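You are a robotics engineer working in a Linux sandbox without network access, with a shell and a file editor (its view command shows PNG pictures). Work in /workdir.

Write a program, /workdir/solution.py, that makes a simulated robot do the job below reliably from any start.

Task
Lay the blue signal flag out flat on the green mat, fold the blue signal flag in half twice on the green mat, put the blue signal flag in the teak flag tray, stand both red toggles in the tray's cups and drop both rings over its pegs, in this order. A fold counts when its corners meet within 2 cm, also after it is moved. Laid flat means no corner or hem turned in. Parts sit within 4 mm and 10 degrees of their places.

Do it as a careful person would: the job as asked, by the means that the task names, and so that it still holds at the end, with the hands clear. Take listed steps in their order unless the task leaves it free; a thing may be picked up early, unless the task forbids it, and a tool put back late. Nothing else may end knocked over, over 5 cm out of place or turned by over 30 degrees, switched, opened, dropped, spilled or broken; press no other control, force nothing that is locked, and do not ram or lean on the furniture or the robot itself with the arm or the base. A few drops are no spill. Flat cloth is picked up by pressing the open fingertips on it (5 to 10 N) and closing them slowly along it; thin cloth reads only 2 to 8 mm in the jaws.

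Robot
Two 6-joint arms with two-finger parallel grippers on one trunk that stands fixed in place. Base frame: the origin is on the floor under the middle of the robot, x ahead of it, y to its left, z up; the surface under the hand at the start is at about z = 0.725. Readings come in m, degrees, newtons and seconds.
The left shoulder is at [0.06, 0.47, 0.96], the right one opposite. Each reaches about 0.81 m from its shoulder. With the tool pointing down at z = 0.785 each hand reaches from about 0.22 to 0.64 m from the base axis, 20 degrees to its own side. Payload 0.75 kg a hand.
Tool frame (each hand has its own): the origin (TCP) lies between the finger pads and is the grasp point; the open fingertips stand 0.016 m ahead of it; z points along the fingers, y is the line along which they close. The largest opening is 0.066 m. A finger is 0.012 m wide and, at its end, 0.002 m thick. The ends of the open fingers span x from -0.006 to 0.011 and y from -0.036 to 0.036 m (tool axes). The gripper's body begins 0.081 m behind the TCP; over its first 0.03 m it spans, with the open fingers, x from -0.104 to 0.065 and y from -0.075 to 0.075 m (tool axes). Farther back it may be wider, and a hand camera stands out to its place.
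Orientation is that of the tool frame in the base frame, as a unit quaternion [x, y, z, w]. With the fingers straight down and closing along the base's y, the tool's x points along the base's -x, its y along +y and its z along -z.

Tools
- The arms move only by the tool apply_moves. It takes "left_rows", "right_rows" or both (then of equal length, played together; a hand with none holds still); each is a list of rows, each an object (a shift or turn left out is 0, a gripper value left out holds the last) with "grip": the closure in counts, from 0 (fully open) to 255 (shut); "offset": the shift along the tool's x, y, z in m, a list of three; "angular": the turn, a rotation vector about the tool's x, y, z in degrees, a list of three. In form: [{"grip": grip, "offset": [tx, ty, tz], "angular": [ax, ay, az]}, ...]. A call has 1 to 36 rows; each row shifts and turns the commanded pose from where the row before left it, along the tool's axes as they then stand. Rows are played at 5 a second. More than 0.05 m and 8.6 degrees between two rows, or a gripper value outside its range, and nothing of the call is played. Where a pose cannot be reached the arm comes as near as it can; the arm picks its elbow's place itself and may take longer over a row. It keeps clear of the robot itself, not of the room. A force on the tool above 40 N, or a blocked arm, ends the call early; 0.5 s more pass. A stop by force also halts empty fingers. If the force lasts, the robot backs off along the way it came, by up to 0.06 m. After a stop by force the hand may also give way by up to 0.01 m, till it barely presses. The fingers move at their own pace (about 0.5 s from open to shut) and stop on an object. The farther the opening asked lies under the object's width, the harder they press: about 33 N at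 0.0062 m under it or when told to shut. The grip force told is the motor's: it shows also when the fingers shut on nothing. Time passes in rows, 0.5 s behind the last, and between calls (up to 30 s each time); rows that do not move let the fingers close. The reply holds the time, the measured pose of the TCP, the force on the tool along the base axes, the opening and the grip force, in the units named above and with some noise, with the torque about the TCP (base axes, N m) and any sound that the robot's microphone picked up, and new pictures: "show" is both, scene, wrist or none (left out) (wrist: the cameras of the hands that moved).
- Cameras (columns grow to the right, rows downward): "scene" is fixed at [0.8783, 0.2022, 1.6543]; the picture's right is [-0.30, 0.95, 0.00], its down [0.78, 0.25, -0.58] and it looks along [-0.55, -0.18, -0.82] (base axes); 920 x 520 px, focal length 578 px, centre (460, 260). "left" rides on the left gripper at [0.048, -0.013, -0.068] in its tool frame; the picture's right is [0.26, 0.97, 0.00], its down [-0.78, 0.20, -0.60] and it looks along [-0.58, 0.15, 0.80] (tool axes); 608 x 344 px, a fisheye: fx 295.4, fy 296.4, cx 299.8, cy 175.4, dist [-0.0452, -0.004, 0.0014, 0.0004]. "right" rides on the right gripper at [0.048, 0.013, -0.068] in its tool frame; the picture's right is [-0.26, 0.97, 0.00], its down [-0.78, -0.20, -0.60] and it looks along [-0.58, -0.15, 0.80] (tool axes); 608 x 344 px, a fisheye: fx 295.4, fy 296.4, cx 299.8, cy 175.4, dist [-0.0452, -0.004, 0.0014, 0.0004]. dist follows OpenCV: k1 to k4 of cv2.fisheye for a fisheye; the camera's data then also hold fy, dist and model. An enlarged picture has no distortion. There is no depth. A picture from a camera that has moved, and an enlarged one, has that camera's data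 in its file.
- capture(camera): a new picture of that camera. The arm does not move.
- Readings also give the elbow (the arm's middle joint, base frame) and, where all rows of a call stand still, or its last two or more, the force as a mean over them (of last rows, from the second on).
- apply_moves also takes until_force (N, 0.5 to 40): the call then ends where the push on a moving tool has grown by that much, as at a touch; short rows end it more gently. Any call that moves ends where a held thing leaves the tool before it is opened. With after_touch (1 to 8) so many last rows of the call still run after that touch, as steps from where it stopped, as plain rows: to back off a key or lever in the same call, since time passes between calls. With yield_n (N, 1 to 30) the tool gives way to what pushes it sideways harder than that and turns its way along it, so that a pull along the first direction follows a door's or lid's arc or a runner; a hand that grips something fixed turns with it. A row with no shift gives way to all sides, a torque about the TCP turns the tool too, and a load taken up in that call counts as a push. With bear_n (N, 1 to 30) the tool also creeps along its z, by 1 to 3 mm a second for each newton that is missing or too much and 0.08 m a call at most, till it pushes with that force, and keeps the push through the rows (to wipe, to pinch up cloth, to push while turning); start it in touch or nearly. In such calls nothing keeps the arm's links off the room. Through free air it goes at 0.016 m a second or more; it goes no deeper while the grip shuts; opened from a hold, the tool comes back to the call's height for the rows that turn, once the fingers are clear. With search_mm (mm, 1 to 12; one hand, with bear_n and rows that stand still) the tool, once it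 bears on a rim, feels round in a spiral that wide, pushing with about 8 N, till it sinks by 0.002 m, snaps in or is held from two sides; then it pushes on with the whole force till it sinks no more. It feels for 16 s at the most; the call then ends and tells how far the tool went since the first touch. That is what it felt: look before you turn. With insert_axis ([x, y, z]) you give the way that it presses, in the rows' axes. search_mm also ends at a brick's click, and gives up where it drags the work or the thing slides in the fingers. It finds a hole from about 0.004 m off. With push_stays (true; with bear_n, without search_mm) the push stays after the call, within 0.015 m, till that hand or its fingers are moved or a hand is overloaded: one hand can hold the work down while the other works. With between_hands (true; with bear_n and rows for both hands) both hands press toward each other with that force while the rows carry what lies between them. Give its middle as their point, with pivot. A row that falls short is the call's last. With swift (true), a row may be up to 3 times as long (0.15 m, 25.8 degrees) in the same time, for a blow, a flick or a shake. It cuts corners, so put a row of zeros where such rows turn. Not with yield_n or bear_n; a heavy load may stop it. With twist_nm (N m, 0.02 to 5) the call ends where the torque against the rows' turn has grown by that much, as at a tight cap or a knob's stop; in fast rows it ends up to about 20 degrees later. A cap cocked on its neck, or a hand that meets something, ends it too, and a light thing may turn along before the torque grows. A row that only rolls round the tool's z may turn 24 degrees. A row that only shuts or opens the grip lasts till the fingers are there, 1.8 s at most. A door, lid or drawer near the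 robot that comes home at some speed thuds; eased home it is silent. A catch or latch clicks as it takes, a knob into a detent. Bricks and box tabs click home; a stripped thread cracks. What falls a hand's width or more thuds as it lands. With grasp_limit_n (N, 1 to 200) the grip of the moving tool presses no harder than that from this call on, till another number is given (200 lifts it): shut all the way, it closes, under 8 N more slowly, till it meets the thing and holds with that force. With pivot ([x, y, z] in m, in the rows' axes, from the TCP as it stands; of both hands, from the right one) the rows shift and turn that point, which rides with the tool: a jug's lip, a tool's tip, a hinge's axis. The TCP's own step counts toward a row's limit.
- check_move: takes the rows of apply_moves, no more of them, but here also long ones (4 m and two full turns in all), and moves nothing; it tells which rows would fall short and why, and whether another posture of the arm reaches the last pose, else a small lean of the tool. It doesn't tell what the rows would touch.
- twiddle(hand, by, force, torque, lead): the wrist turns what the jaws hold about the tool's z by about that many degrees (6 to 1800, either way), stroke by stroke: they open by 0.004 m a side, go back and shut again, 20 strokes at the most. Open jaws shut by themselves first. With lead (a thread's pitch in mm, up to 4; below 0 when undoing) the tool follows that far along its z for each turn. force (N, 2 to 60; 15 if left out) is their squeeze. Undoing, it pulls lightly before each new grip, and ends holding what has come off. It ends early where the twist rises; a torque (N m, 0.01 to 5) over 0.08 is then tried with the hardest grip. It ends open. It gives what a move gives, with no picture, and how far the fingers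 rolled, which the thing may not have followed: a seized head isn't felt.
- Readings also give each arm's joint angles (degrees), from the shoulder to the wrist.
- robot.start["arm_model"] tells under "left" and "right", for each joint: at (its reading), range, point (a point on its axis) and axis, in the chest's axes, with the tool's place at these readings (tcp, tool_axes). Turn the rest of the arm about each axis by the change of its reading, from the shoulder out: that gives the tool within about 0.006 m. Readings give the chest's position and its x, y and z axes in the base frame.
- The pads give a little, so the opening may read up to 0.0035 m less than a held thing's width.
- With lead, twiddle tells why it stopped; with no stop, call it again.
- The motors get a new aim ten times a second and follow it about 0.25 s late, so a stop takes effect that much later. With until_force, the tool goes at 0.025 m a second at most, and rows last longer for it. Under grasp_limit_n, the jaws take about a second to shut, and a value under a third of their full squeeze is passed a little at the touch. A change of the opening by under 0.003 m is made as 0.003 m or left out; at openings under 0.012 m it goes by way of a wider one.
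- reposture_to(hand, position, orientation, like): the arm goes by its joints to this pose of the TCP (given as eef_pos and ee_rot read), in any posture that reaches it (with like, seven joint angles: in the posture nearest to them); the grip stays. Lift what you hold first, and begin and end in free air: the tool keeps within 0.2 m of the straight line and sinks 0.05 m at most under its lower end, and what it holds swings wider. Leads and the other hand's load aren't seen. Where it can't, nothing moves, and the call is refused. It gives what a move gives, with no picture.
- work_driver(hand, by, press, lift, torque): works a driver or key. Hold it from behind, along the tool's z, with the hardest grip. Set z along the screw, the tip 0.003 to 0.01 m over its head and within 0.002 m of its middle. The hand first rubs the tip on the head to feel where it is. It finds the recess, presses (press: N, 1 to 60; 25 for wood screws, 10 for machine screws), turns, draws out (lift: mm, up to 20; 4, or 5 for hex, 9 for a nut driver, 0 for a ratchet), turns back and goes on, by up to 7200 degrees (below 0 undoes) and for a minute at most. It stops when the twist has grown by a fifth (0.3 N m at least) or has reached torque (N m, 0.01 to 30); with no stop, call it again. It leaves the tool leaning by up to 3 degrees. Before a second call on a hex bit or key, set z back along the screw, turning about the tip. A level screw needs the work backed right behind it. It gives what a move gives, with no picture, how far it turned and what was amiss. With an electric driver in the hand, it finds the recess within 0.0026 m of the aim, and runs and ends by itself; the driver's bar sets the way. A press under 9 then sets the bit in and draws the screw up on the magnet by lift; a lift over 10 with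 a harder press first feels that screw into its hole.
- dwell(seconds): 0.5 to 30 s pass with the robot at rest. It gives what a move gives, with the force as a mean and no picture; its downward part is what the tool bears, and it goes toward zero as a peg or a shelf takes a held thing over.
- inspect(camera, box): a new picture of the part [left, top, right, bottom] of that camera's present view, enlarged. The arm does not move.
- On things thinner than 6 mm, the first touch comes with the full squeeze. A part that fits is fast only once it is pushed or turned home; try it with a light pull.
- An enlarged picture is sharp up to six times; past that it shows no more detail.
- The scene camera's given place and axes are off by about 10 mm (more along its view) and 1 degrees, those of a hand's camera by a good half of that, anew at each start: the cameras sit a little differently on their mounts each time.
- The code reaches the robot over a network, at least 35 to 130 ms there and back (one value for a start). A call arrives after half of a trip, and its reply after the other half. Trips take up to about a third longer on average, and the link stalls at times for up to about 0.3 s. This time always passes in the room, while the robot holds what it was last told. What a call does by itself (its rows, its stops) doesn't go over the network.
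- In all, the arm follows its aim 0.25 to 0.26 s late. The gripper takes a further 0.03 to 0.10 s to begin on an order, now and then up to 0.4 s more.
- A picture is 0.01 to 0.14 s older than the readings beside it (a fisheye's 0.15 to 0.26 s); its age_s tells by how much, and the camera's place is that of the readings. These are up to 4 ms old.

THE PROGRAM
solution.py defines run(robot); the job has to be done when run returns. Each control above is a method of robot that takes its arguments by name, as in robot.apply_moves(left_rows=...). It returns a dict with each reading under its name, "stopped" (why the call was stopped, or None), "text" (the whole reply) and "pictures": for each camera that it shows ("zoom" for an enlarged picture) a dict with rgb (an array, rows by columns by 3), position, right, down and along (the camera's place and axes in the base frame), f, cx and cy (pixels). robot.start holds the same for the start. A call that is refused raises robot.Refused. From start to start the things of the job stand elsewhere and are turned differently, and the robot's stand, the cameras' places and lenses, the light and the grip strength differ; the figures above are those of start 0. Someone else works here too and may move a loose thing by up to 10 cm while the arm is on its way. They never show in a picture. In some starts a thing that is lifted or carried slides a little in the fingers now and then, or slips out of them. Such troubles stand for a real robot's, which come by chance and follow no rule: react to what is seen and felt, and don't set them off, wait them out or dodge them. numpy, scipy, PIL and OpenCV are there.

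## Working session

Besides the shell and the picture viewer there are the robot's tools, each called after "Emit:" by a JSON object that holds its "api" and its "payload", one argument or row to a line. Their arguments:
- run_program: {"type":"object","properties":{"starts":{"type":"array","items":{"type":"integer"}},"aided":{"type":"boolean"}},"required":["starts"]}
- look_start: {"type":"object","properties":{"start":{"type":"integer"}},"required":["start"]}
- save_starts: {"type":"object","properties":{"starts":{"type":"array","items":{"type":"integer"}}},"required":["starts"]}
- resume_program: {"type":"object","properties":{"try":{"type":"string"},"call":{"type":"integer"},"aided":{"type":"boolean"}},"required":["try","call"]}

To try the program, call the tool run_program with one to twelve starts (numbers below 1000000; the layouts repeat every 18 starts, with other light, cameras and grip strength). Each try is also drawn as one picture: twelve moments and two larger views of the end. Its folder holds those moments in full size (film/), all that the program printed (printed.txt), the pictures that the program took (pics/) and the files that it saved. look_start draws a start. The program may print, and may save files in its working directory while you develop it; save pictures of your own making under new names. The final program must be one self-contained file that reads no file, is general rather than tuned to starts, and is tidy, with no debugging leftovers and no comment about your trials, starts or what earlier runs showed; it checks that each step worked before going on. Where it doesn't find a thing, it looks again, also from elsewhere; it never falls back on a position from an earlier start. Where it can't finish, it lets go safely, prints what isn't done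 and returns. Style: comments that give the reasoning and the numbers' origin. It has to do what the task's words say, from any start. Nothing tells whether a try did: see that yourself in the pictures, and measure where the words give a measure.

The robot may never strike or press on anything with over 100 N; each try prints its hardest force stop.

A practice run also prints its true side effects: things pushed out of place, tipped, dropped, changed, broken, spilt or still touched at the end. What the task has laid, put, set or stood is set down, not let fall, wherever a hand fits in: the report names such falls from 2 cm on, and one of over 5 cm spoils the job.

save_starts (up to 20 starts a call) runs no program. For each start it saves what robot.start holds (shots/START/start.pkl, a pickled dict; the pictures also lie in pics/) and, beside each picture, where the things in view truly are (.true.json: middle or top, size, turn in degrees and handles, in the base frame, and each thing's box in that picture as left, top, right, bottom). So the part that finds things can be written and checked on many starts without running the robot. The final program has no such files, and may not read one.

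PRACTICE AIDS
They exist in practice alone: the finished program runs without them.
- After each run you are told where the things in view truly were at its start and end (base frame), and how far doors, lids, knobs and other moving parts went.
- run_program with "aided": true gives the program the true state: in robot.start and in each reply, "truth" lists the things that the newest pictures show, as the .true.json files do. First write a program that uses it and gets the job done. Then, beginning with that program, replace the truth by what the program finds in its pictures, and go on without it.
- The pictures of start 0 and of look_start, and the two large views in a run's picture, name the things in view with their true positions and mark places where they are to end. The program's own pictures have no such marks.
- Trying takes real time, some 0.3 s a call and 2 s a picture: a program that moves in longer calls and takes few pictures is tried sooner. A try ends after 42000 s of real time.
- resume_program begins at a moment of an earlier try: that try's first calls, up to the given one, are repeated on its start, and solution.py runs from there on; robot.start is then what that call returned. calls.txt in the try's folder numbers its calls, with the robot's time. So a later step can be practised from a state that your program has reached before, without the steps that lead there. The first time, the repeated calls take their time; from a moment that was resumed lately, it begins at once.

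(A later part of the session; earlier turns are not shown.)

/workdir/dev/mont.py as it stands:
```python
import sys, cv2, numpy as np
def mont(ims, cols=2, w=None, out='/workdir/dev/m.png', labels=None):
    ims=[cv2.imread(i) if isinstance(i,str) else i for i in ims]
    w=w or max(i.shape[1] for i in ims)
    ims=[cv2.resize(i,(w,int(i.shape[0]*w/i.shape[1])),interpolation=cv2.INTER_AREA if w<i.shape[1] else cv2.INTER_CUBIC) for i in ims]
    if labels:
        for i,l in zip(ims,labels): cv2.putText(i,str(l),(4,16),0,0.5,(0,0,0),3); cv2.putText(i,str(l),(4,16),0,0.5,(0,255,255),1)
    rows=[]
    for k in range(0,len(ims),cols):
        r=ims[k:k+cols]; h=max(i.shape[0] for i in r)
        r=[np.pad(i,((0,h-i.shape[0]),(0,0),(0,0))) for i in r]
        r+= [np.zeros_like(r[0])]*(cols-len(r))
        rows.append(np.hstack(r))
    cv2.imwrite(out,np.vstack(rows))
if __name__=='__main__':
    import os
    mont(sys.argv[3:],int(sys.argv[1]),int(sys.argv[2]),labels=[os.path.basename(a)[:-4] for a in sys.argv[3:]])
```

```bash
cd /workdir; cat src/70_parts.py src/47_part_sight.py
```

```text
# ---------------------------------------------------------------- stowing toggles and rings

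# Only the left hand reaches the loose parts and only the right one the tray, so
# each part is passed on by this place on the mat.
HANDOVER = np.array([0.31, 0.0, TABLE])
# A lying toggle is taken along the first bearing with the fingers leaning back, and stood
# up along the second with them leaning forward: the hand stays 28 mm off the table both times.
LYING_YAW, LYING_LEAN, RAISING_YAW = -45, -35, 120


def nimble(arm, T):
    return arm.stretch(T) < REACH and platform_gap(T) > 0.012 and arm.posture(T) is not None


def standing(held, yaw, bottom):
    """The tool pose that stands a held part, given in tool axes, upright on this point."""
    R = attitude(yaw)
    R = turn(unit(np.cross(R @ held.axis, -UP)) * np.radians(held.tilt)) @ R
    return frame(R, bottom + UP * held.HALF - R @ held.centre)


class PartMover:
    """Finds the toggles and rings and brings them to their cups and pegs."""

    def __init__(self, rig, keeper):
        self.rig, self.keeper = rig, keeper
        self.seated, self.misses, self.last = [], 0, None

    def arm_for(self, point):
        """The arm that works at this place; the other one gets out of its way."""
        rig = self.rig
        arm, other = (rig.right, rig.left) if point[1] < 0.04 else (rig.left, rig.right)
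        retire(rig, [other])
        return arm

    def guesses(self, kind):
        """Places where such a part may be: where it just was, then by the scene camera, then by the hands'."""
        rig, half = self.rig, np.array([0.19, 0.22])
        if self.last is not None:
            yield kind(self.last)
        retire(rig, rig.arms)
        scene = rig.look(rig.scene)
        # The mat comes first, so that the hand-over place is free for the next part.
        for middle in ([0.4, 0.0], [0.4, 0.38], [0.4, -0.38]):
            view = rig.close_up(rig.scene, scene, box_corners(at(middle - half, TABLE), at(middle + half, TABLE)))
            dbg('keep', rig, 'zone', view)
            yield from kind.candidates(view, middle, half)
        for y, x in itertools.product((0.32, 0.54, 0.08, -0.16, -0.4), (0.32, 0.52)):
            arm = self.arm_for([x, y])
            view = rig.peer({arm: lookout(arm, at([x, y], TABLE), 0.26, arm.outward([x, y]))}, jaws={arm: JAW})[arm]
            dbg('keep', rig, 'sweep', view)
            yield from kind.candidates(view, [x, y], 0.15)

    def is_loose(self, part):
        return all(np.linalg.norm((part.centre - seat)[:2]) > 0.022 for seat in self.seated)

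    def examine(self, guess):
        """The part near this guess from close by, with the picture that shows it; or None."""
        rig, arm = self.rig, self.arm_for(guess.centre)
        pose = lookout(arm, guess.centre, 0.19, arm.outward(guess.centre))
        if arm.posture(pose) is None or platform_gap(pose) < 0.012:
            return None
        view = rig.peer({arm: pose}, jaws={arm: JAW})[arm]
        dbg('keep', rig, 'look', view)
        for rough in list(filter(self.is_loose, guess.candidates(view, guess.centre, 0.05)))[:2]:
            zoom = rig.close_up(arm, view, box_corners(rough.centre - 0.03, rough.centre + 0.03))
            part = rough.fitted(zoom)
            dbg('part', rig, 'lookz', part, zoom)
            if part:
                return part, zoom
        return None

    def search(self, kind):
        for _ in range(2):
            for guess in filter(self.is_loose, self.guesses(kind)):
                found = self.examine(guess)
                if found:
                    return found
        raise Trouble(f"a {kind.NAME} is not to be found")

    def grasps(self, arm, part, view):
        """Tool poses that take the part across its level diameter, the best first."""
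        ways = []
        if part.tilt < 12:
            # The fingertips need free ground, which shows no edges.
            plan = Plan(view, part.centre, 0.03, part.centre[2] + part.GRIP, 0.0005)
            clutter = np.linalg.norm(slopes(plan.rgb, 1.5), axis=(2, 3))
            for turned in range(-120, 121, 20):
                R = attitude(arm.outward(part.centre) + turned)
                x, y = np.moveaxis(np.abs((plan.points - part.centre) @ R[:, :2]), -1, 0)
                cost = clutter[(x < 0.008) & (np.abs(y - part.WIDTH / 2 - 0.007) < 0.005)].mean()
                ways.append((cost + 1e-4 * abs(turned), R, part.GRIP))
        else:
            for yaw, sign in ((bearing(part.axis), -1), (bearing(-part.axis), 1)):
                turned = abs(wrapped(yaw - arm.outward(part.centre))) / 180
                ways.append((2 + turned, attitude(yaw), 0.0))
                if part.tilt < 45:
                    ways.append((turned, attitude(yaw, sign * min(part.tilt, 33)), part.GRIP))
                elif np.linalg.norm(part.centre - HANDOVER) < 0.05 and abs(wrapped(yaw - LYING_YAW)) < 25:
                    ways.append((0, attitude(yaw, LYING_LEAN), -sign * part.GRIP))
        # The middle of the pads lies 2.5 mm toward the camera from the tool's axis.
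        poses = [tips_at(part.centre + shift * part.axis + R @ [-0.0025, 0, part.BITE], R)
                 for _, R, shift in sorted(ways, key=lambda way: way[0])]
        return [T for T in poses if nimble(arm, T)]

    def grips(self, arm, part):
        """Whether the jaws read this part's width, less the 1.5 mm that the pads give."""
        return abs(arm.width + 0.0015 - part.WIDTH) < 0.003

    def pick(self, arm, part, view):
        """Take the part; returns it in tool axes, or None with the hand open and clear."""
        rig, grasps = self.rig, self.grasps(arm, part, view)
        if not grasps:
            raise Trouble(f"a {part.NAME} lies out of reach")
        # After a miss the hand comes another way, and opens less so that it fits into a gap.
        grasp, opening = grasps[2 * (self.misses // 2) % len(grasps)], part.WIDTH + (0.015, 0.008)[self.misses % 2]
        view = rig.peer({arm: shifted(grasp, -0.04 * grasp[:3, 2])}, 0.06, jaws={arm: opening})[arm]
        zoom = rig.close_up(arm, view, part.surround(0.008))
        fresh = part.fitted(zoom, known=True)
        dbg('part', rig, 'hoverz', fresh, zoom)
        if fresh is None:
            return None
        grasp = shifted(grasp, fresh.centre - part.centre)
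        rig.home_in({arm: grasp}, (0.02, 0.009, 0.0))
        dbg('goal', rig, 'grasp', arm, grasp)
        if tips_of(arm.pose)[2] < tips_of(grasp)[2] + 0.003:
            rig.hold([arm], 3, jaws={arm: 0})
            dbg('arm', rig, 'shut', arm)
            if self.grips(arm, part):
                self.misses = 0
                return fresh.moved(inverse(arm.pose))
        self.misses += 1
        self.let_go(arm, opening)
        return None

    def let_go(self, arm, opening):
        self.rig.hold([arm], 2, jaws={arm: opening})
        self.rig.move({arm: [shifted(arm.pose, UP * h) for h in (0.012, 0.045)]}, 0.08)

    def carry(self, arm, held, pose, clearance):
        """Bring the held part to a pose with its bottom so high, and measure it in the jaws there.

        Returns it and the camera's picture; a part that has slipped out is None.
        """
        rig = self.rig
        below = tips_of(arm.pose)[2] - held.moved(arm.pose).points()[:, 2].min()
        view = rig.peer({arm: pose}, clearance + max(below, 0.0 if held.tilt < 30 else 0.02))[arm]
        fresh = None
        if self.grips(arm, held):
            part = held.moved(arm.pose)
            zoom = rig.close_up(arm, view, part.surround(0.008))
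            fresh = part.fitted(zoom, known=True) or part
            dbg('part', rig, 'heldz', fresh, zoom)
        dbg('arm', rig, 'carried', arm)
        return fresh and fresh.moved(inverse(arm.pose)), view

    def set_down(self, arm, held):
        """Stand the held part on the hand-over place, or lay it there if it is held crosswise."""
        def goal():
            if held.tilt < 25:
                return standing(held, arm.outward(HANDOVER), HANDOVER)
            if arm is self.rig.right and held.RED and held.tilt < 65 and abs(bearing(held.axis)) < 20:
                return standing(held, RAISING_YAW, HANDOVER)
            R = attitude(LYING_YAW)
            return frame(R, HANDOVER - at(R @ held.centre, (held.points() @ R[2]).min()))
        opening, self.last = held.WIDTH + 0.012, HANDOVER + UP * held.HALF
        held, _ = self.carry(arm, held, shifted(goal(), UP * 0.025), 0.032)
        if held and not self.rig.reply["stopped"]:
            self.rig.home_in({arm: goal()}, (0.014, 0.006, 0.0005))
            dbg('goal', self.rig, 'down', arm, goal())
        self.let_go(arm, opening)

    def enter(self, held, mouth):
        """Lower the held part from the pose at its socket's mouth to its seat; tells whether it went in."""
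        rig, arm = self.rig, self.rig.right
        for _ in range(3):
            rig.move({arm: shifted(mouth, UP * 0.018)}, 0.1)
            rig.home_in({arm: mouth}, (0.011, 0.006, 0.0015))
            dbg('goal', rig, 'mouth', arm, mouth)
            if np.linalg.norm((arm.pose - mouth)[:2, 3]) < held.PLAY:
                break
        for depth in (0.0035, 0.007):
            rig.move({arm: shifted(mouth, -UP * depth)}, 0.04, free=False)
            dbg('goal', rig, 'in', arm, mouth)
            if arm.force[2] > 8:
                rig.move({arm: shifted(mouth, UP * 0.012)}, 0.06)
                return False
        bottom = held.moved(arm.pose).centre[2] - held.HALF
        rig.move({arm: shifted(arm.pose, UP * (TABLE + held.SEAT - bottom))}, 0.04)
        dbg('goal', rig, 'seat', arm, mouth)
        return True

    def insert(self, held, socket):
        """Put the part that the right hand holds into its cup or over its peg, or else set it down."""
        rig, arm, tray = self.rig, self.rig.right, self.keeper.tray
        expected, ahead, opening = tray.world(socket), heading(tray.yaw), held.WIDTH + 0.009
        # What is measured is least sure along the camera's view, so further attempts aim to either side.
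        for shift in (0.0, -0.0013, 0.0013):
            # The part waits 22 mm beyond the socket, where it does not hide it.
            hover = standing(held, tray.yaw, at(expected + 0.022 * ahead, TABLE + held.CARRY))
            held, view = self.carry(arm, held, hover, held.CARRY)
            if held is None:
                break
            zoom = rig.close_up(arm, view, box_corners(expected - 0.022, expected + 0.022))
            top = held.SOCKET(expected).fitted(zoom)
            dbg('keep', rig, 'socketz', zoom)
            dbg('log', 'socket off', top and mm(top.centre - expected), 'held', mm(held.centre), round(held.tilt))
            if top is None or held.tilt > 15:
                return self.set_down(arm, held)
            if self.enter(held, standing(held, tray.yaw, top.centre + shift * ahead)):
                break
        else:
            return self.set_down(arm, held)
        self.let_go(arm, opening)

    def bring(self, kind, socket):
        """Take one loose part, by way of the hand-over place, to this socket."""
        for _ in range(10):
            part, view = self.search(kind)
            arm, self.last = self.arm_for(part.centre), part.centre
            held = self.pick(arm, part, view)
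            if held and arm is self.rig.right and held.tilt < 15:
                self.last = None
                return self.insert(held, socket)
            if held:
                self.set_down(arm, held)

    def vacant(self, kind, sockets):
        """Those of the sockets that hold no such part within 4 mm and 10 degrees, by a fresh look."""
        rig, arm = self.rig, self.arm_for(HANDOVER)
        self.keeper.find()
        self.keeper.make_room(HANDOVER[0], HANDOVER[1] - 0.06)
        tray, vacant = self.keeper.tray, []
        view = rig.peer({arm: lookout(arm, tray.world(sockets).mean(0), 0.19, tray.yaw)})[arm]
        for socket in sockets:
            seat = kind(at(tray.world(socket), TABLE + Tray.SEATS + kind.HALF))
            zoom = rig.close_up(arm, view, seat.surround(0.012))
            part = seat.fitted(zoom, known=True)
            dbg('part', rig, 'seatz', part, zoom)
            if part and part.tilt < 10 and np.abs(part.centre - seat.centre).max() < 0.007:
                self.seated.append(part.centre)
            else:
                vacant.append(socket)
        return vacant

    def stow(self, kind, sockets):
        for _ in range(8):
            self.seated = []
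            vacant = self.vacant(kind, sockets)
            if not vacant:
                return
            self.bring(kind, vacant[0])
        raise Trouble(f"a {kind.NAME} does not go into its place")
# ---------------------------------------------------------------- seeing toggles and rings

def spokes(axes, count):
    """So many directions square to each axis, evenly spread."""
    axes = np.asarray(axes)[..., None, :]
    first = unit(np.cross(axes, [0.3, 0.5, 0.8]))
    angle = np.arange(count)[:, None] * 2 * np.pi / count
    return np.cos(angle) * first + np.sin(angle) * np.cross(axes, first)


def climb(score, start, spread, rounds, count):
    """The numbers with the best score, by sampling ever more narrowly round the best eighth."""
    chance, mean, cover = np.random.default_rng(0), np.array(start, float), np.diag(np.square(spread))
    for _ in range(rounds):
        x = chance.multivariate_normal(mean, cover, count)
        best = x[np.argsort(-score(x))[:count // 8]]
        mean, cover = best.mean(0), 0.7 * np.cov(best.T) + 0.3 * cover
    return mean


def slopes(rgb, sigma):
    """The relative change of each colour over one sigma, along columns and rows."""
    level = np.log(smooth(rgb, sigma) + 0.3 * rgb.mean() + 1)
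    return np.stack(np.gradient(level, axis=(1, 0)), -1) * sigma


def edginess(change, along):
    """How clearly an edge runs in this direction; the roots keep a few strong edges from ruling."""
    across, along = (np.linalg.norm(np.einsum("...ck,...k->...c", change, w), axis=-1)
                     for w in (along[..., ::-1] * [-1, 1], along))
    return np.sqrt(across) - 0.7 * np.sqrt(along)


class Part:
    """A toggle or a ring: a turned body with its middle and its axis, which points upward.

    Both are glossy and mirror the colours round them, so they are measured by their edges.
    """

    def __init__(self, centre, axis=UP):
        self.centre, self.axis = np.array(centre, float), unit(axis) * (1 if axis[2] >= 0 else -1)
        self.tilt = np.degrees(np.arccos(min(self.axis[2], 1)))

    def moved(self, T):
        return type(self)(apply(T, self.centre), T[:3, :3] @ self.axis)

    def points(self):
        return np.vstack([self.centre + self.WIDTH / 2 * spokes(self.axis, 16) + height * self.axis
                          for height in np.linspace(-self.HALF, self.HALF, 7)])

    def surround(self, margin):
        return box_corners(self.points().min(0) - margin, self.points().max(0) + margin)

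    def fitted(self, view, known=False):
        """The part as a close picture shows it near this place, or None; known: so is its axis."""
        scale = view.focal[0] / ((self.centre - view.eye) @ view.pose[:3, 2])
        changes = [slopes(view.rgb, blur * scale) for blur in (0.0007, 0.00025)]
        ray, fits = unit(self.centre - view.eye), []
        # A search with a free tilt may take one edge for another, so the expected tilt is tried too.
        for seed, sway in itertools.product([self] if known else self.seeds(view), (0.015, 0.15)):
            def poses(x):
                return (seed.centre + x[:, :2] @ spokes(ray, 4)[:2] + x[:, 2:3] * ray,
                        unit(seed.axis + x[:, 3:] @ spokes(seed.axis, 4)[:2]))

            def score(x, change):
                centres, axes = poses(x)
                pixels = view.pixels(self.curves(centres[:, None], axes[:, None], view.eye))
                cells = np.clip(pixels.round(), 0, np.array(change.shape[1::-1]) - 1).astype(int)
                return edginess(change[cells[..., 1], cells[..., 0]], unit(np.gradient(pixels, axis=2))).mean((0, 2))
            x = climb(lambda x: score(x, changes[0]), np.zeros(5), [0.002, 0.002, 0.005, sway, sway], 7, 200)
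            x = climb(lambda x: score(x, changes[1]), x, [0.0006, 0.0006, 0.003, 0.04, 0.04], 9, 120)[None]
            fits.append((score(x, changes[1])[0], type(self)(*(p[0] for p in poses(x)))))
        quality, part = max(fits, key=lambda fit: fit[0])
        dbg('log', self.NAME, 'fit', sorted([float(f[0].round(2)) for f in fits])[::-1][:3])
        red = is_red(sample(smooth(view.rgb), view.pixels(part.centre + np.outer([-0.7, 0.7], self.HALF * part.axis))))
        return part if quality > self.LEAST and red.any() == self.RED else None


class Socket(Part):
    """The top of a cup or peg, known by its circles: each has a radius and lies so far below the top."""
    HALF, RED, LEAST = 0.0, False, 0.17

    def seeds(self, view):
        return [self] + [type(self)(self.centre + 0.005 * way) for way in spokes(UP, 4)]

    def curves(self, centres, axes, eye):
        return np.array([centres + radius * spokes(axes[:, 0], 28) - depth * axes for radius, depth in self.CIRCLES])


class Cup(Socket):
    NAME, WIDTH, CIRCLES = "cup", 0.026, [(0.013, 0.0), (0.0107, 0.0), (0.0097, 0.001)]


class Peg(Socket):
    NAME, WIDTH, CIRCLES = "peg", 0.012, [(0.006, 0.002), (0.0038, 0.0)]


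class Ring(Part):
    NAME, WIDTH, HALF, RED = "ring", 0.030, 0.0035, False
    GRIP, BITE = 0.0, 0.0032       # where along its axis it is held, and how far the tips pass that point
    LEAST = 0.19                   # its edges score 0.25 and more, other things 0.15 at most
    SOCKET, PLAY = Peg, 0.003      # its place, and how far off that it still goes home
    CARRY, SEAT = 0.062, 0.013     # the height of its bottom over the seated toggles, and where it is let go

    @staticmethod
    def candidates(view, middle, half):
        """Places where edges run round a middle on all sides, the likeliest first."""
        plan = Plan(view, middle, half, TABLE + 0.009)
        change = slopes(plan.rgb, 0.9)
        grey = plan.rgb.min(2) > 0.35 * plan.rgb.max(2)
        y, x = np.mgrid[-17:18, -17:18]
        sectors = []
        for way in (heading(angle)[:2] for angle in range(0, 360, 45)):
            kernel = (np.abs(np.hypot(x, y) - 12) < 4.5) & (x * way[0] + y * way[1] > 0.92 * np.hypot(x, y))
            edge = edginess(change, way[::-1] * [-1, 1]) * grey
            sectors.append(cv2.filter2D(edge.astype(np.float32), -1, kernel / kernel.sum()))
        score = np.sort(sectors, axis=0)[:5].mean(0) * view.shows(plan.points, 4)
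        peaks = np.argwhere((score == ndimage.maximum_filter(score, 21)) & (score > 0.08))
        peaks = peaks[np.argsort(-score[tuple(peaks.T)])[:4]]
        return [Ring(plan.world(p[::-1])) for p in peaks]

    def seeds(self, view):
        """A tilted circle looks the same from two sides, so the search begins at several tilts."""
        return [self] + [Ring(self.centre, UP + 0.45 * heading(angle)) for angle in range(0, 360, 90)]

    @staticmethod
    def curves(centres, axes, eye):
        """Its outer and inner outline, and the three creases that run 30 degrees apart along its top."""
        outward = spokes(axes[:, 0], 28)
        core = centres + 0.0115 * outward
        rim = unit(np.cross(np.cross(axes, outward), eye - core))
        creases = [np.cos(a) * axes + np.sin(a) * outward for a in np.radians([-30, 0, 30])]
        return core + 0.0035 * np.array([rim, -rim] + creases)


class Toggle(Part):
    NAME, WIDTH, HALF, RED = "toggle", 0.018, 0.0225, True
    GRIP, BITE = 0.0125, 0.005
    LEAST = 0.17
    SOCKET, PLAY = Cup, 0.0012
    CARRY, SEAT = 0.045, 0.011

    @staticmethod
    def candidates(view, middle, half):
        plan = Plan(view, middle, half, TABLE + 0.02)
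        red = opened(closed(is_red(smooth(plan.rgb)), 4), 3) & view.shows(plan.points)
        places = [plan.points[part].mean(0) for part in blobs(red, 120) if part.sum() < 4000]
        # The one nearest to the robot's middle goes first, so that it is not carried over the other.
        return [Toggle(p) for p in sorted(places, key=lambda p: np.linalg.norm(p - HANDOVER))]

    def seeds(self, view):
        """Standing on the table or the board, or lying any way round."""
        def level(z):
            return view.on_level(view.pixels(self.centre), TABLE + z)
        return ([Toggle(level(z)) for z in (0.0225, 0.0315)]
                + [Toggle(level(0.011), heading(angle)) for angle in range(0, 180, 30)])

    @staticmethod
    def curves(centres, axes, eye):
        """Its two sides, the rim of the nearer end, and the front of its groove and its farther end."""
        near = axes * np.sign(np.sum(axes * (eye - centres), -1, keepdims=True))
        side = 0.009 * unit(np.cross(near, eye - centres))
        angle = np.linspace(0.1, np.pi - 0.1, 16)[:, None]
        front = np.cos(angle) * side + np.sin(angle) * np.cross(side, near)
        heights = np.r_[np.linspace(-0.02, -0.005, 8), np.linspace(0.005, 0.02, 8)][:, None]
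        # From the side, the outline takes in its 1 mm chamfers.
        end = 0.0215 + 0.0006 * (np.sum(near * unit(eye - centres), -1, keepdims=True) < 0.5)
        return centres + np.array([heights * near + side, heights * near - side, end * near - front]
                                  + [h * near + front for h in (end, 0.004, -end)])
```

```bash
cd /workdir; ls runs | tail -14; for s in 230 232 216; do echo == $s; grep -v stroke runs/046_start$s/log.txt | cut -c1-220 | head -60; done
```

```text
045_start230
045_start232
046_start216
046_start217
046_start218
046_start219
046_start220
046_start221
046_start222
046_start223
046_start224
046_start228
046_start230
046_start232
== 230
mode 0 {'grasp_limit_n': 12} 0.065
   V tray t4 [468, -416] 18.3 err [0, 0] 0.3
   A wall     t9 r [ 519.6 -525.6   12.1] w5.8 F [ 1.9 -0.6  5.1] 
   A slid     t11 r [ 521.8 -570.4   14.1] w5.8 F [-6.3  2.1 -2.1] 
   V tray t16 [472, -458] 17.2 err [0, -1] 0.2
   V outer [-2, -3] [-1, -1] [-1, 2] [-1, 3]
   V exact None [0, -1] [1, 1] [12, 31]
S flat=False t21 C [[326,43,0],[317,-211,11],[617,-203,0],[621,-8,2]] d03 299 d12 300 MAX 381 open 0.63 top 0.755 
   station 0.135 [1, 126, 0, 181]
   V outer [-1, -11] [-1, 0] [1, 2] [4, -1]
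   V exact [-3, -3] [0, -1] [3, 0] [4, 8]
S flat=False t39 C [[294,143,0],[284,-231,12],[566,-235,0],[567,135,16]] d03 274 d12 282 MAX 466 open 0.94 top 0.746 
   station -0.05 [22, 15, 16, 11]
   V outer [-2, -2] [0, 0] [1, 2] [6, -1]
   V exact None [1, -1] [3, 1] [3, 8]
S flat=False t53 C [[307,129,0],[301,-245,12],[583,-246,0],[575,125,18]] d03 269 d12 282 MAX 466 open 0.94 top 0.743 
   station 0.05 [24, 6, 17, 10]
   V outer [-1, -4] [0, -1] [1, 1] [5, -2]
   V exact None [2, -2] [3, 0] [3, 8]
S flat=False t66 C [[284,126,0],[281,-244,11],[564,-244,0],[553,126,20]] d03 270 d12 283 MAX 464 open 0.95 top 0.745 
   station -0.05 [25, 11, 16, 11]
   V outer [-2, -3] [0, 0] [1, 3] [6, 0]
   V exact [-4, -2] [1, -1] [3, 1] [3, 7]
S flat=False t81 C [[311,133,0],[302,-242,11],[584,-244,0],[579,128,16]] d03 269 d12 282 MAX 465 open 0.94 top 0.742 
   station 0.05 [24, 6, 17, 9]
   V outer [0, -2] [-2, 0] [1, 1] [3, -1]
   V exact None None [3, 1] [3, 7]
S flat=False t94 C [[283,125,0],[281,-243,11],[563,-244,0],[552,128,17]] d03 270 d12 282 MAX 463 open 0.94 top 0.742 
   station -0.05 [28, 12, 15, 8]
   V outer [-1, -3] [-1, 0] [1, 3] [6, 0]
   V exact [-3, -2] [1, -1] [3, 1] [1, 7]
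S flat=False t108 C [[312,132,0],[303,-243,11],[584,-246,0],[580,126,15]] d03 268 d12 281 MAX 466 open 0.94 top 0.742 
   station 0.05 [25, 6, 17, 9]
TROUBLE the flag does not lie flat
== 232
mode 3 {'grasp_limit_n': 12} 0.065
   V tray t4 [371, -240] 6.8 err [1, 1] 0.8
   A wall     t9 r [ 403.3 -358.7   13.4] w5.7 F [ 1.2 -0.4  6. ] 
   A slid     t11 r [ 428.6 -452.6   14. ] w5.8 F [-3.8  0.6  0.5] 
   V tray t15 [396, -334] 7.5 err [2, 0] 0.5
   V outer [-4, -3] [1, 2] [1, 3] [-3, 5]
   V exact [-27, 3] [2, 2] [3, 2] [8, 31]
S flat=False t20 C [[281,245,0],[272,-9,11],[572,-1,0],[576,194,2]] d03 299 d12 300 MAX 381 open 0.63 top 0.755 
   station 0.135 [1, 129, 0, 181]
   V outer [-3, -2] [1, 0] [3, 3] [4, 0]
   V exact [-4, -2] [2, 0] [5, 2] [6, 5]
S flat=False t33 C [[277,267,0],[267,-108,10],[566,-114,0],[566,226,11]] d03 292 d12 299 MAX 478 open 0.97 top 0.753 
   station -0.07 [2, 5, -1, 41]
   V outer [-4, -3] [1, 0] [2, 3] [-1, -1]
   V exact [-5, -2] [2, 0] [4, 1] [8, 11]
S flat=True t47 C [[291,278,0],[268,-97,11],[567,-112,0],[566,251,14]] d03 277 d12 300 MAX 478 open 0.98 top 0.742 
   aim l[-1.6  1.1  0.6] r[ 0.  -0.5  1.3]
PINCH l w0.1 d [114, 102] r w2.1 d [129, 108]
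   STOP 61.2 stopped in row 1 (left hand): the held thing left the tool; the comman
   V tray t68 [395, -334] 7.9 err [1, 0] 0.9
   V outer [-3, -2] [2, 1] [2, 4] [-1, -2]
   V exact [-4, -2] [3, 2] [4, 2] [2, 9]
S flat=False t75 C [[303,269,0],[292,-106,12],[537,-113,0],[532,253,14]] d03 230 d12 245 MAX 448 open 0.82 top 0.746 
   station -0.05 [69, 6, 55, 17]
   V outer [-4, 0] [3, 1] [2, 3] [2, 2]
   V exact [-4, -1] [3, 3] [4, 2] [-3, 8]
S flat=False t91 C [[346,281,0],[309,-93,11],[568,-113,0],[574,258,10]] d03 229 d12 260 MAX 452 open 0.84 top 0.744 
   station 0.05 [65, 4, 41, 8]
   V outer [-2, -3] [2, 0] [2, 2] [1, 0]
   V exact [-3, -2] [3, 0] [4, 2] [-3, 7]
S flat=False t106 C [[277,259,0],[276,-112,10],[535,-110,0],[505,259,10]] d03 228 d12 259 MAX 450 open 0.84 top 0.745 
   station -0.05 [68, 10, 41, 10]
   V outer [-4, -1] [2, 0] [3, 3] [3, 1]
   V exact [-4, 0] [2, 1] [4, 2] [3, 8]
S flat=False t120 C [[344,278,0],[308,-95,10],[568,-114,0],[570,256,11]] d03 227 d12 261 MAX 451 open 0.84 top 0.744 
   station 0.05 [66, 5, 39, 10]
   V outer [-3, -3] [1, 0] [3, 2] [1, -1]
   V exact [-4, -3] [2, 0] [5, 1] [-2, 7]
S flat=False t134 C [[273,263,0],[269,-109,10],[529,-108,0],[500,261,11]] d03 227 d12 260 MAX 451 open 0.85 top 0.745 
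   station -0.05 [69, 9, 37, 11]
   V outer [-4, -1] [2, 1] [3, 4] [3, 1]
   V exact [-4, 0] [2, 1] [5, 3] [1, 7]
S flat=False t149 C [[352,283,0],[308,-89,10],[566,-113,0],[575,258,9]] d03 225 d12 259 MAX 450 open 0.84 top 0.744 
   station 0.05 [69, 6, 40, 10]
   V outer [-2, -3] [2, 0] [3, 3] [1, -1]
   V exact [-4, -2] [3, 1] [6, 3] [0, 4]
S flat=False t162 C [[278,260,0],[272,-112,10],[531,-111,0],[502,259,9]] d03 224 d12 259 MAX 449 open 0.83 top 0.745 
   station -0.05 [72, 9, 40, 11]
TROUBLE the flag does not lie flat
== 216
mode 0 {} 0.045
   V tray t3 [391, -369] 24.2 err [1, -1] 0.2
   A wall     t8 r [ 459.8 -472.1   15. ] w5.9 F [1.9 0.2 4.1] 
   A slid     t10 r [ 475.2 -542.9   13.3] w5.9 F [-5.4  2.6  3.5] 
   V tray t14 [407, -440] 23.7 err [1, -1] 0.7
   V outer [-1, -2] [-2, 2] [-1, 3] [-2, 5]
   V exact [-22, 4] [-1, 2] [0, 1] [12, 31]
S flat=False t19 C [[282,142,0],[273,-112,11],[573,-104,0],[577,91,2]] d03 299 d12 300 MAX 381 open 0.63 top 0.755 
   station 0.135 [3, 128, -1, 181]
   V outer [0, -2] [-1, 1] [1, 3] [7, -1]
   V exact [0, -1] [0, 1] [3, 1] [-3, 6]
S flat=True t32 C [[271,186,0],[269,-181,10],[568,-185,0],[570,177,13]] d03 299 d12 299 MAX 475 open 1.0 top 0.74 
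   aim l[ 1.2 -1.9  0.5] r[ 0.6 -1.   0.1]
PINCH l w2.1 d [121, 119] r w1.8 d [128, 113]
P FOLD1   t59 L short/in/z [2, 6] [3, 12] R [1, 0] [0, 1] at [445, 191] [444, -188] 0.46 0.744
   V upper l [1, 10] true [2, 5] corner err [-1, 0]
   V upper r [42, 0] true [3, -1] corner err [2, 1]
   off [0, 2] lower 4 upper 7
   lean 2
Q pinched t75 MAX 292 H 292 at [462,-4] [[-3,149,3],[4,-143,0],[4,-143,1],[-5,136,13]] top 0.756 w66.1 w2.8 
   grip 0.0024 3.2
   swung 0.0024 3.2 None
Q FOLD2   t82 MAX 29 H 29 at [430,-4] [[9,-3,4],[-10,10,7],[-4,7,1],[6,-14,12]] top 0.747 w66.1 w14.7 
   rad [2, 3, 3, -8] tan [-9, 14, 7, -13]
   squeeze 3 1 29 out 34 pull 0.02 lean 10
   aim r[ 0.5 -0.2  1.6]
Q down    t92 MAX 28 H 28 at [430,-4] [[9,-4,2],[-11,10,0],[-4,6,0],[7,-11,3]] top 0.747 w66.1 w35.0 
Q shut    t98 MAX 9 H 9 at [445,10] [[4,2,1],[-4,-1,0],[0,-1,0],[-1,-1,2]] top 0.751 w66.1 w3.2 
Q SQ0     t100 MAX 16 H 16 at [444,12] [[8,-3,3],[-7,3,2],[-1,1,0],[0,-3,14]] top 0.747 w66.1 w11.5 
   rad [2, -1, 1, -2] tan [-8, 8, 2, -1]
   squeeze 1 0 16 out 68 pull 0.02 lean 14
   aim r[-3.   2.3  2.5]
Q down    t108 MAX 16 H 16 at [444,16] [[9,-4,3],[-7,1,1],[-1,-1,0],[-2,3,0]] top 0.747 w66.1 w22.4 
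Q shut    t113 MAX 8 H 7 at [457,34] [[3,3,1],[-2,-1,1],[2,-2,0],[-3,-1,6]] top 0.75 w66.1 w2.4 
Q SQ1     t115 MAX 13 H 9 at [453,32] [[5,2,4],[-4,2,3],[-1,3,1],[1,-6,11]] top 0.75 w66.1 w12.6 
   rad [4, -1, 1, -4] tan [-3, 4, 2, -4]
   nothing to squeeze
   V tray t120 [407, -440] 23.8 err [1, -1] 0.8
   bundle [392, -35] [153, 130] -9 inside 0.0
Q seen    t123 MAX 13 H 9 at [453,32] [[5,2,4],[-4,2,3],[-1,3,1],[1,-6,11]] top 0.75 w66.1 w65.8 
Q scooped t134 MAX 16 H 14 at [452,27] [[5,3,4],[-7,2,2],[0,2,1],[3,-8,10]] top 0.763 w66.1 w2.4 
Q in      t140 MAX 15 H 13 at [451,-368] [[3,5,10],[-5,-2,8],[-4,3,8],[5,-6,16]] top 0.778 w66.1 w2.4 
   V tray t144 [407, -440] 23.7 err [1, -1] 0.7
   bundle [447, -456] [136, 125] 16 inside 1.0
Q seen    t145 MAX 16 H 13 at [452,-368] [[3,5,10],[-4,-2,8],[-5,3,8],[6,-6,17]] top 0.771 w66.1 w66.1 
STOWED 145.1
```

View /workdir/start0/pics/000_scene.png

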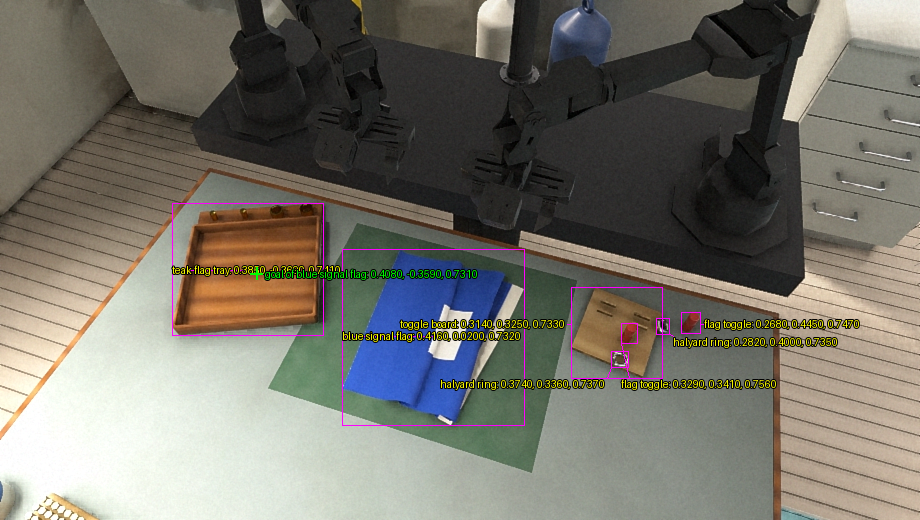

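```bash
cd /workdir; ls runs/046_start230 runs/046_start232 | head -60; python3 dev/mont.py 2 608 runs/046_start230/s05* runs/046_start230/s06* runs/046_start230/s09* runs/046_start230/s10* runs/046_start232/s07* runs/046_start232/s08* runs/046_start232/s12* runs/046_start232/s13*
```

```text
runs/046_start230:
calls.txt
film
film.png
log.txt
pics
printed.txt
s01_trayr.jpg
s02_trayr.jpg
s03_sidesl.jpg
s04_sidesr.jpg
s05_sidesl.jpg
s06_sidesr.jpg
s07_sidesl.jpg
s08_sidesr.jpg
s09_sidesl.jpg
s10_sidesr.jpg
s11_sidesl.jpg
s12_sidesr.jpg
s13_sidesl.jpg
s14_sidesr.jpg
s15_sidesl.jpg
s16_sidesr.jpg
solution.py
views.pkl

runs/046_start232:
calls.txt
film
film.png
log.txt
pics
printed.txt
s01_trayr.jpg
s02_trayr.jpg
s03_sidesl.jpg
s04_sidesr.jpg
s05_sidesl.jpg
s06_sidesr.jpg
s07_sidesl.jpg
s08_sidesr.jpg
s09_trayr.jpg
s10_sidesl.jpg
s11_sidesr.jpg
s12_sidesl.jpg
s13_sidesr.jpg
s14_sidesl.jpg
s15_sidesr.jpg
s16_sidesl.jpg
s17_sidesr.jpg
s18_sidesl.jpg
s19_sidesr.jpg
s20_sidesl.jpg
s21_sidesr.jpg
s22_sidesl.jpg
s23_sidesr.jpg
solution.py
views.pkl
```

View /workdir/dev/m.png

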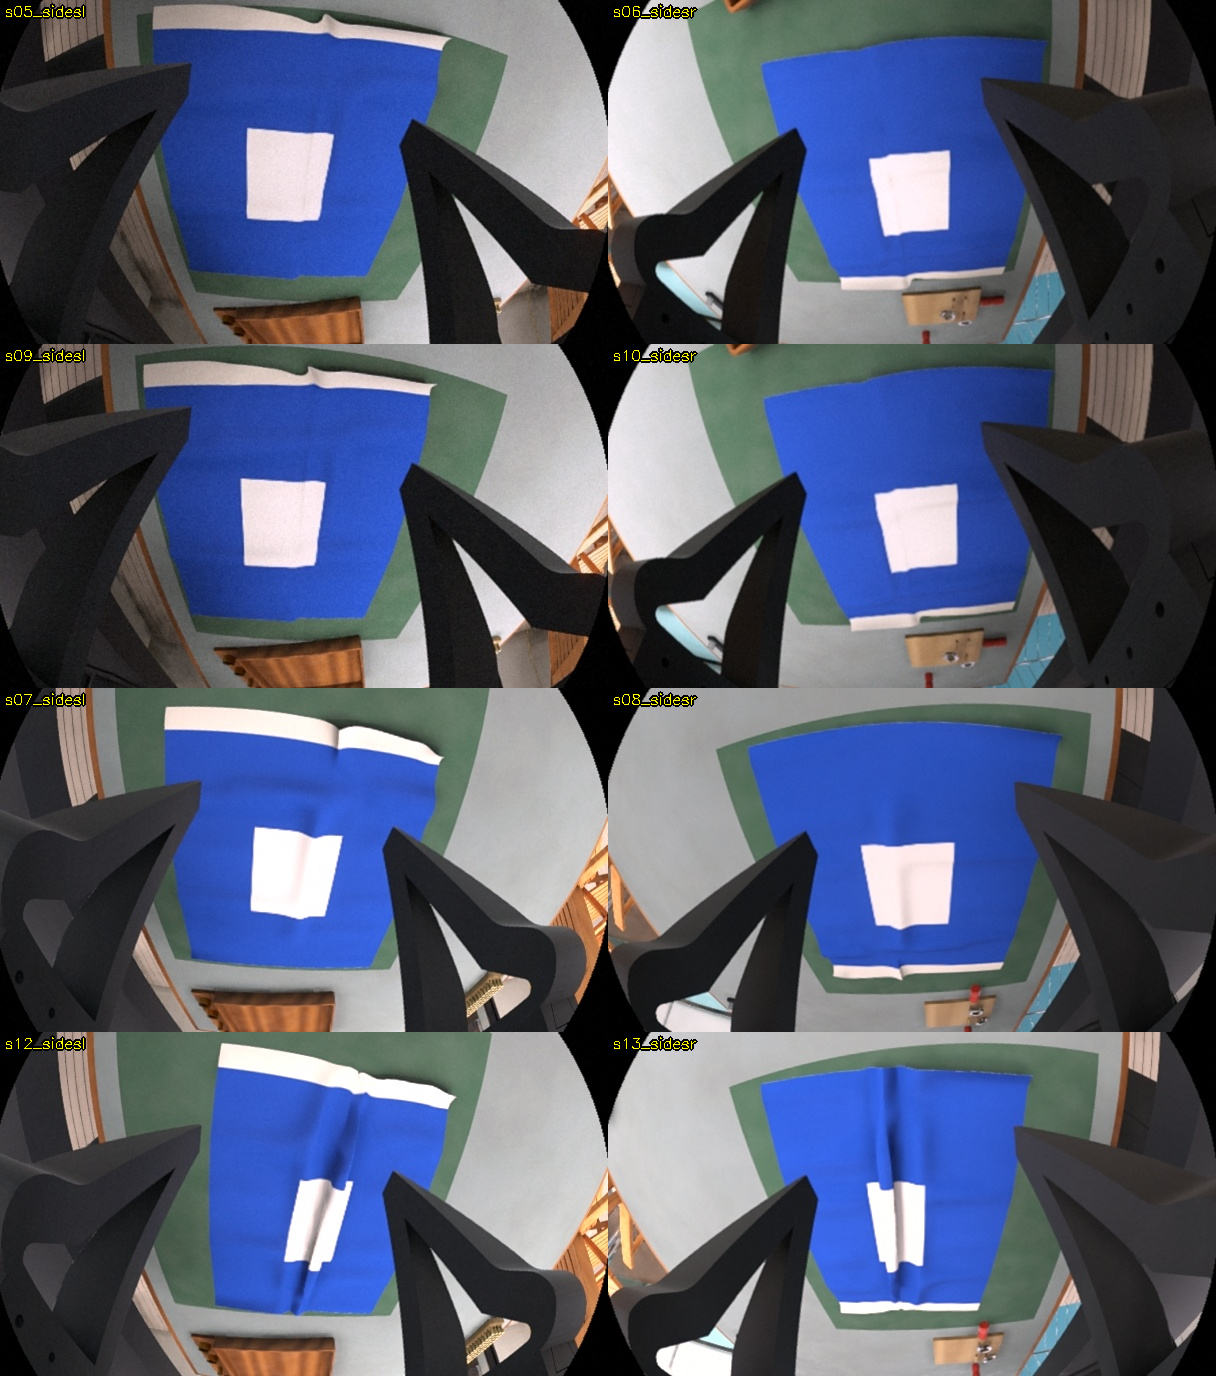

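```bash
cd /workdir; grep -h "^P FOLD1" runs/04[4-6]_start*/log.txt | cut -c1-140; echo; grep "left the tool" runs/0[34]*_start*/log.txt | grep STOP | cut -c1-130 | tail -40; grep -h "V outer" runs/046_start*/log.txt | wc -l
```

```text
P FOLD1   t56 L short/in/z [4, 6] [3, 12] R [2, 0] [0, 1] at [446, 191] [445, -188] 0.46 0.743
P FOLD1   t60 L short/in/z [10, 9] [2, 13] R [6, 0] [0, 0] at [453, 181] [444, -198] 0.47 0.74
P FOLD1   t58 L short/in/z [6, 5] [3, 11] R [4, -1] [0, 0] at [455, 211] [447, -167] 0.48 0.74
P FOLD1   t59 L short/in/z [3, 7] [4, 12] R [6, -5] [0, 0] at [457, 173] [450, -202] 0.48 0.742
P FOLD1   t65 L short/in/z [5, 6] [3, 14] R [1, 0] [0, 1] at [447, 173] [451, -205] 0.46 0.745
P FOLD1   t70 L short/in/z [1, 9] [3, 17] R [0, -1] [0, 1] at [450, 176] [446, -203] 0.47 0.742
P FOLD1   t57 L short/in/z [3, 9] [3, 17] R [2, -1] [0, 0] at [451, 179] [446, -200] 0.46 0.747
P FOLD1   t58 L short/in/z [2, 8] [3, 13] R [7, -2] [0, 0] at [446, 207] [450, -171] 0.45 0.743
P FOLD1   t64 L short/in/z [13, 4] [3, 14] R [7, 2] [0, 1] at [452, 178] [451, -200] 0.47 0.742
P FOLD1   t66 L short/in/z [6, 7] [3, 12] R [8, 0] [0, 0] at [445, 267] [447, -113] 0.45 0.739
P FOLD1   t62 L short/in/z [2, 5] [3, 12] R [2, -1] [0, 0] at [453, 130] [447, -248] 0.46 0.743
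P FOLD1   t66 L short/in/z [3, 8] [3, 11] R [1, -1] [0, 0] at [447, 261] [447, -118] 0.45 0.741
P FOLD1   t64 L short/in/z [6, 8] [3, 11] R [-2, 0] [0, 1] at [455, 187] [441, -191] 0.46 0.745
P FOLD1   t58 L short/in/z [-1, 9] [3, 15] R [4, -3] [0, 0] at [446, 182] [447, -197] 0.45 0.745
P FOLD1   t58 L short/in/z [3, 2] [3, 12] R [-8, 4] [0, 0] at [452, 213] [448, -166] 0.47 0.744
P FOLD1   t54 L short/in/z [2, 11] [3, 11] R [11, -5] [0, 0] at [446, 182] [452, -197] 0.45 0.746
P FOLD1   t63 L short/in/z [10, 5] [3, 11] R [6, -1] [0, 1] at [454, 171] [451, -207] 0.47 0.744
P FOLD1   t66 L short/in/z [-3, 12] [3, 18] R [1, -4] [0, 0] at [449, 180] [450, -198] 0.47 0.748
P FOLD1   t63 L short/in/z [6, 5] [3, 14] R [2, 1] [0, 1] at [446, 171] [449, -207] 0.47 0.741
P FOLD1   t57 L short/in/z [2, 12] [2, 11] R [10, -5] [0, 0] at [441, 217] [454, -162] 0.47 0.745
P FOLD1   t63 L short/in/z [-14, 4] [3, 14] R [-14, 2] [0, 0] at [438, 179] [437, -200] 0.47 0.746
P FOLD1   t60 L short/in/z [1, 8] [3, 12] R [8, -2] [0, 0] at [448, 267] [447, -112] 0.45 0.74
P FOLD1   t70 L short/in/z [0, 7] [3, 12] R [-11, -17] [0, 0] at [449, 133] [431, -230] 0.47 0.745
P FOLD1   t58 L short/in/z [2, 16] [3, 19] R [10, -5] [0, 0] at [449, 270] [447, -109] 0.45 0.746
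P FOLD1   t59 L short/in/z [2, 6] [3, 12] R [1, 0] [0, 1] at [445, 191] [444, -188] 0.46 0.744
P FOLD1   t59 L short/in/z [0, 5] [3, 11] R [-6, -1] [0, 1] at [448, 174] [439, -206] 0.47 0.74
P FOLD1   t62 L short/in/z [6, 4] [3, 11] R [-5, 3] [0, 0] at [456, 209] [443, -170] 0.47 0.741
P FOLD1   t58 L short/in/z [8, 7] [3, 11] R [7, 1] [0, 1] at [457, 176] [450, -203] 0.49 0.738
P FOLD1   t59 L short/in/z [8, 5] [3, 12] R [1, 2] [0, 1] at [449, 172] [447, -206] 0.47 0.744
P FOLD1   t64 L short/in/z [4, 5] [3, 11] R [-1, 1] [0, 1] at [452, 175] [447, -204] 0.46 0.743
P FOLD1   t58 L short/in/z [3, 7] [3, 14] R [2, 1] [0, 1] at [450, 175] [443, -203] 0.46 0.741
P FOLD1   t58 L short/in/z [1, 7] [3, 12] R [-1, 1] [0, 0] at [446, 209] [445, -170] 0.45 0.743
P FOLD1   t58 L short/in/z [4, 4] [3, 13] R [-5, 4] [0, 0] at [447, 174] [439, -205] 0.45 0.746
P FOLD1   t60 L short/in/z [-2, 6] [3, 12] R [-1, 2] [0, 0] at [439, 263] [442, -114] 0.42 0.74

runs/032_start221/log.txt:   STOP 50.7 stopped in row 3 (left hand): the held thing left the tool; the comman
runs/033_start216/log.txt:   STOP 62.5 stopped in row 3 (right hand): the held thing left the tool; the comma
runs/033_start218/log.txt:   STOP 82.8 stopped in row 1 (right hand): the held thing left the tool; the comma
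runs/033_start218/log.txt:   STOP 87.5 stopped in row 2 (right hand): the held thing left the tool; the comma
runs/033_start224/log.txt:   STOP 87.1 stopped in row 1 (left hand): the held thing left the tool; the comman
runs/037_start221/log.txt:   STOP 49.8 stopped in row 3 (right hand): the held thing left the tool; the comma
runs/045_start223/log.txt:   STOP 113.5 stopped in row 1 (left hand): the held thing left the tool; the comman
runs/046_start232/log.txt:   STOP 61.2 stopped in row 1 (left hand): the held thing left the tool; the comman
37
```

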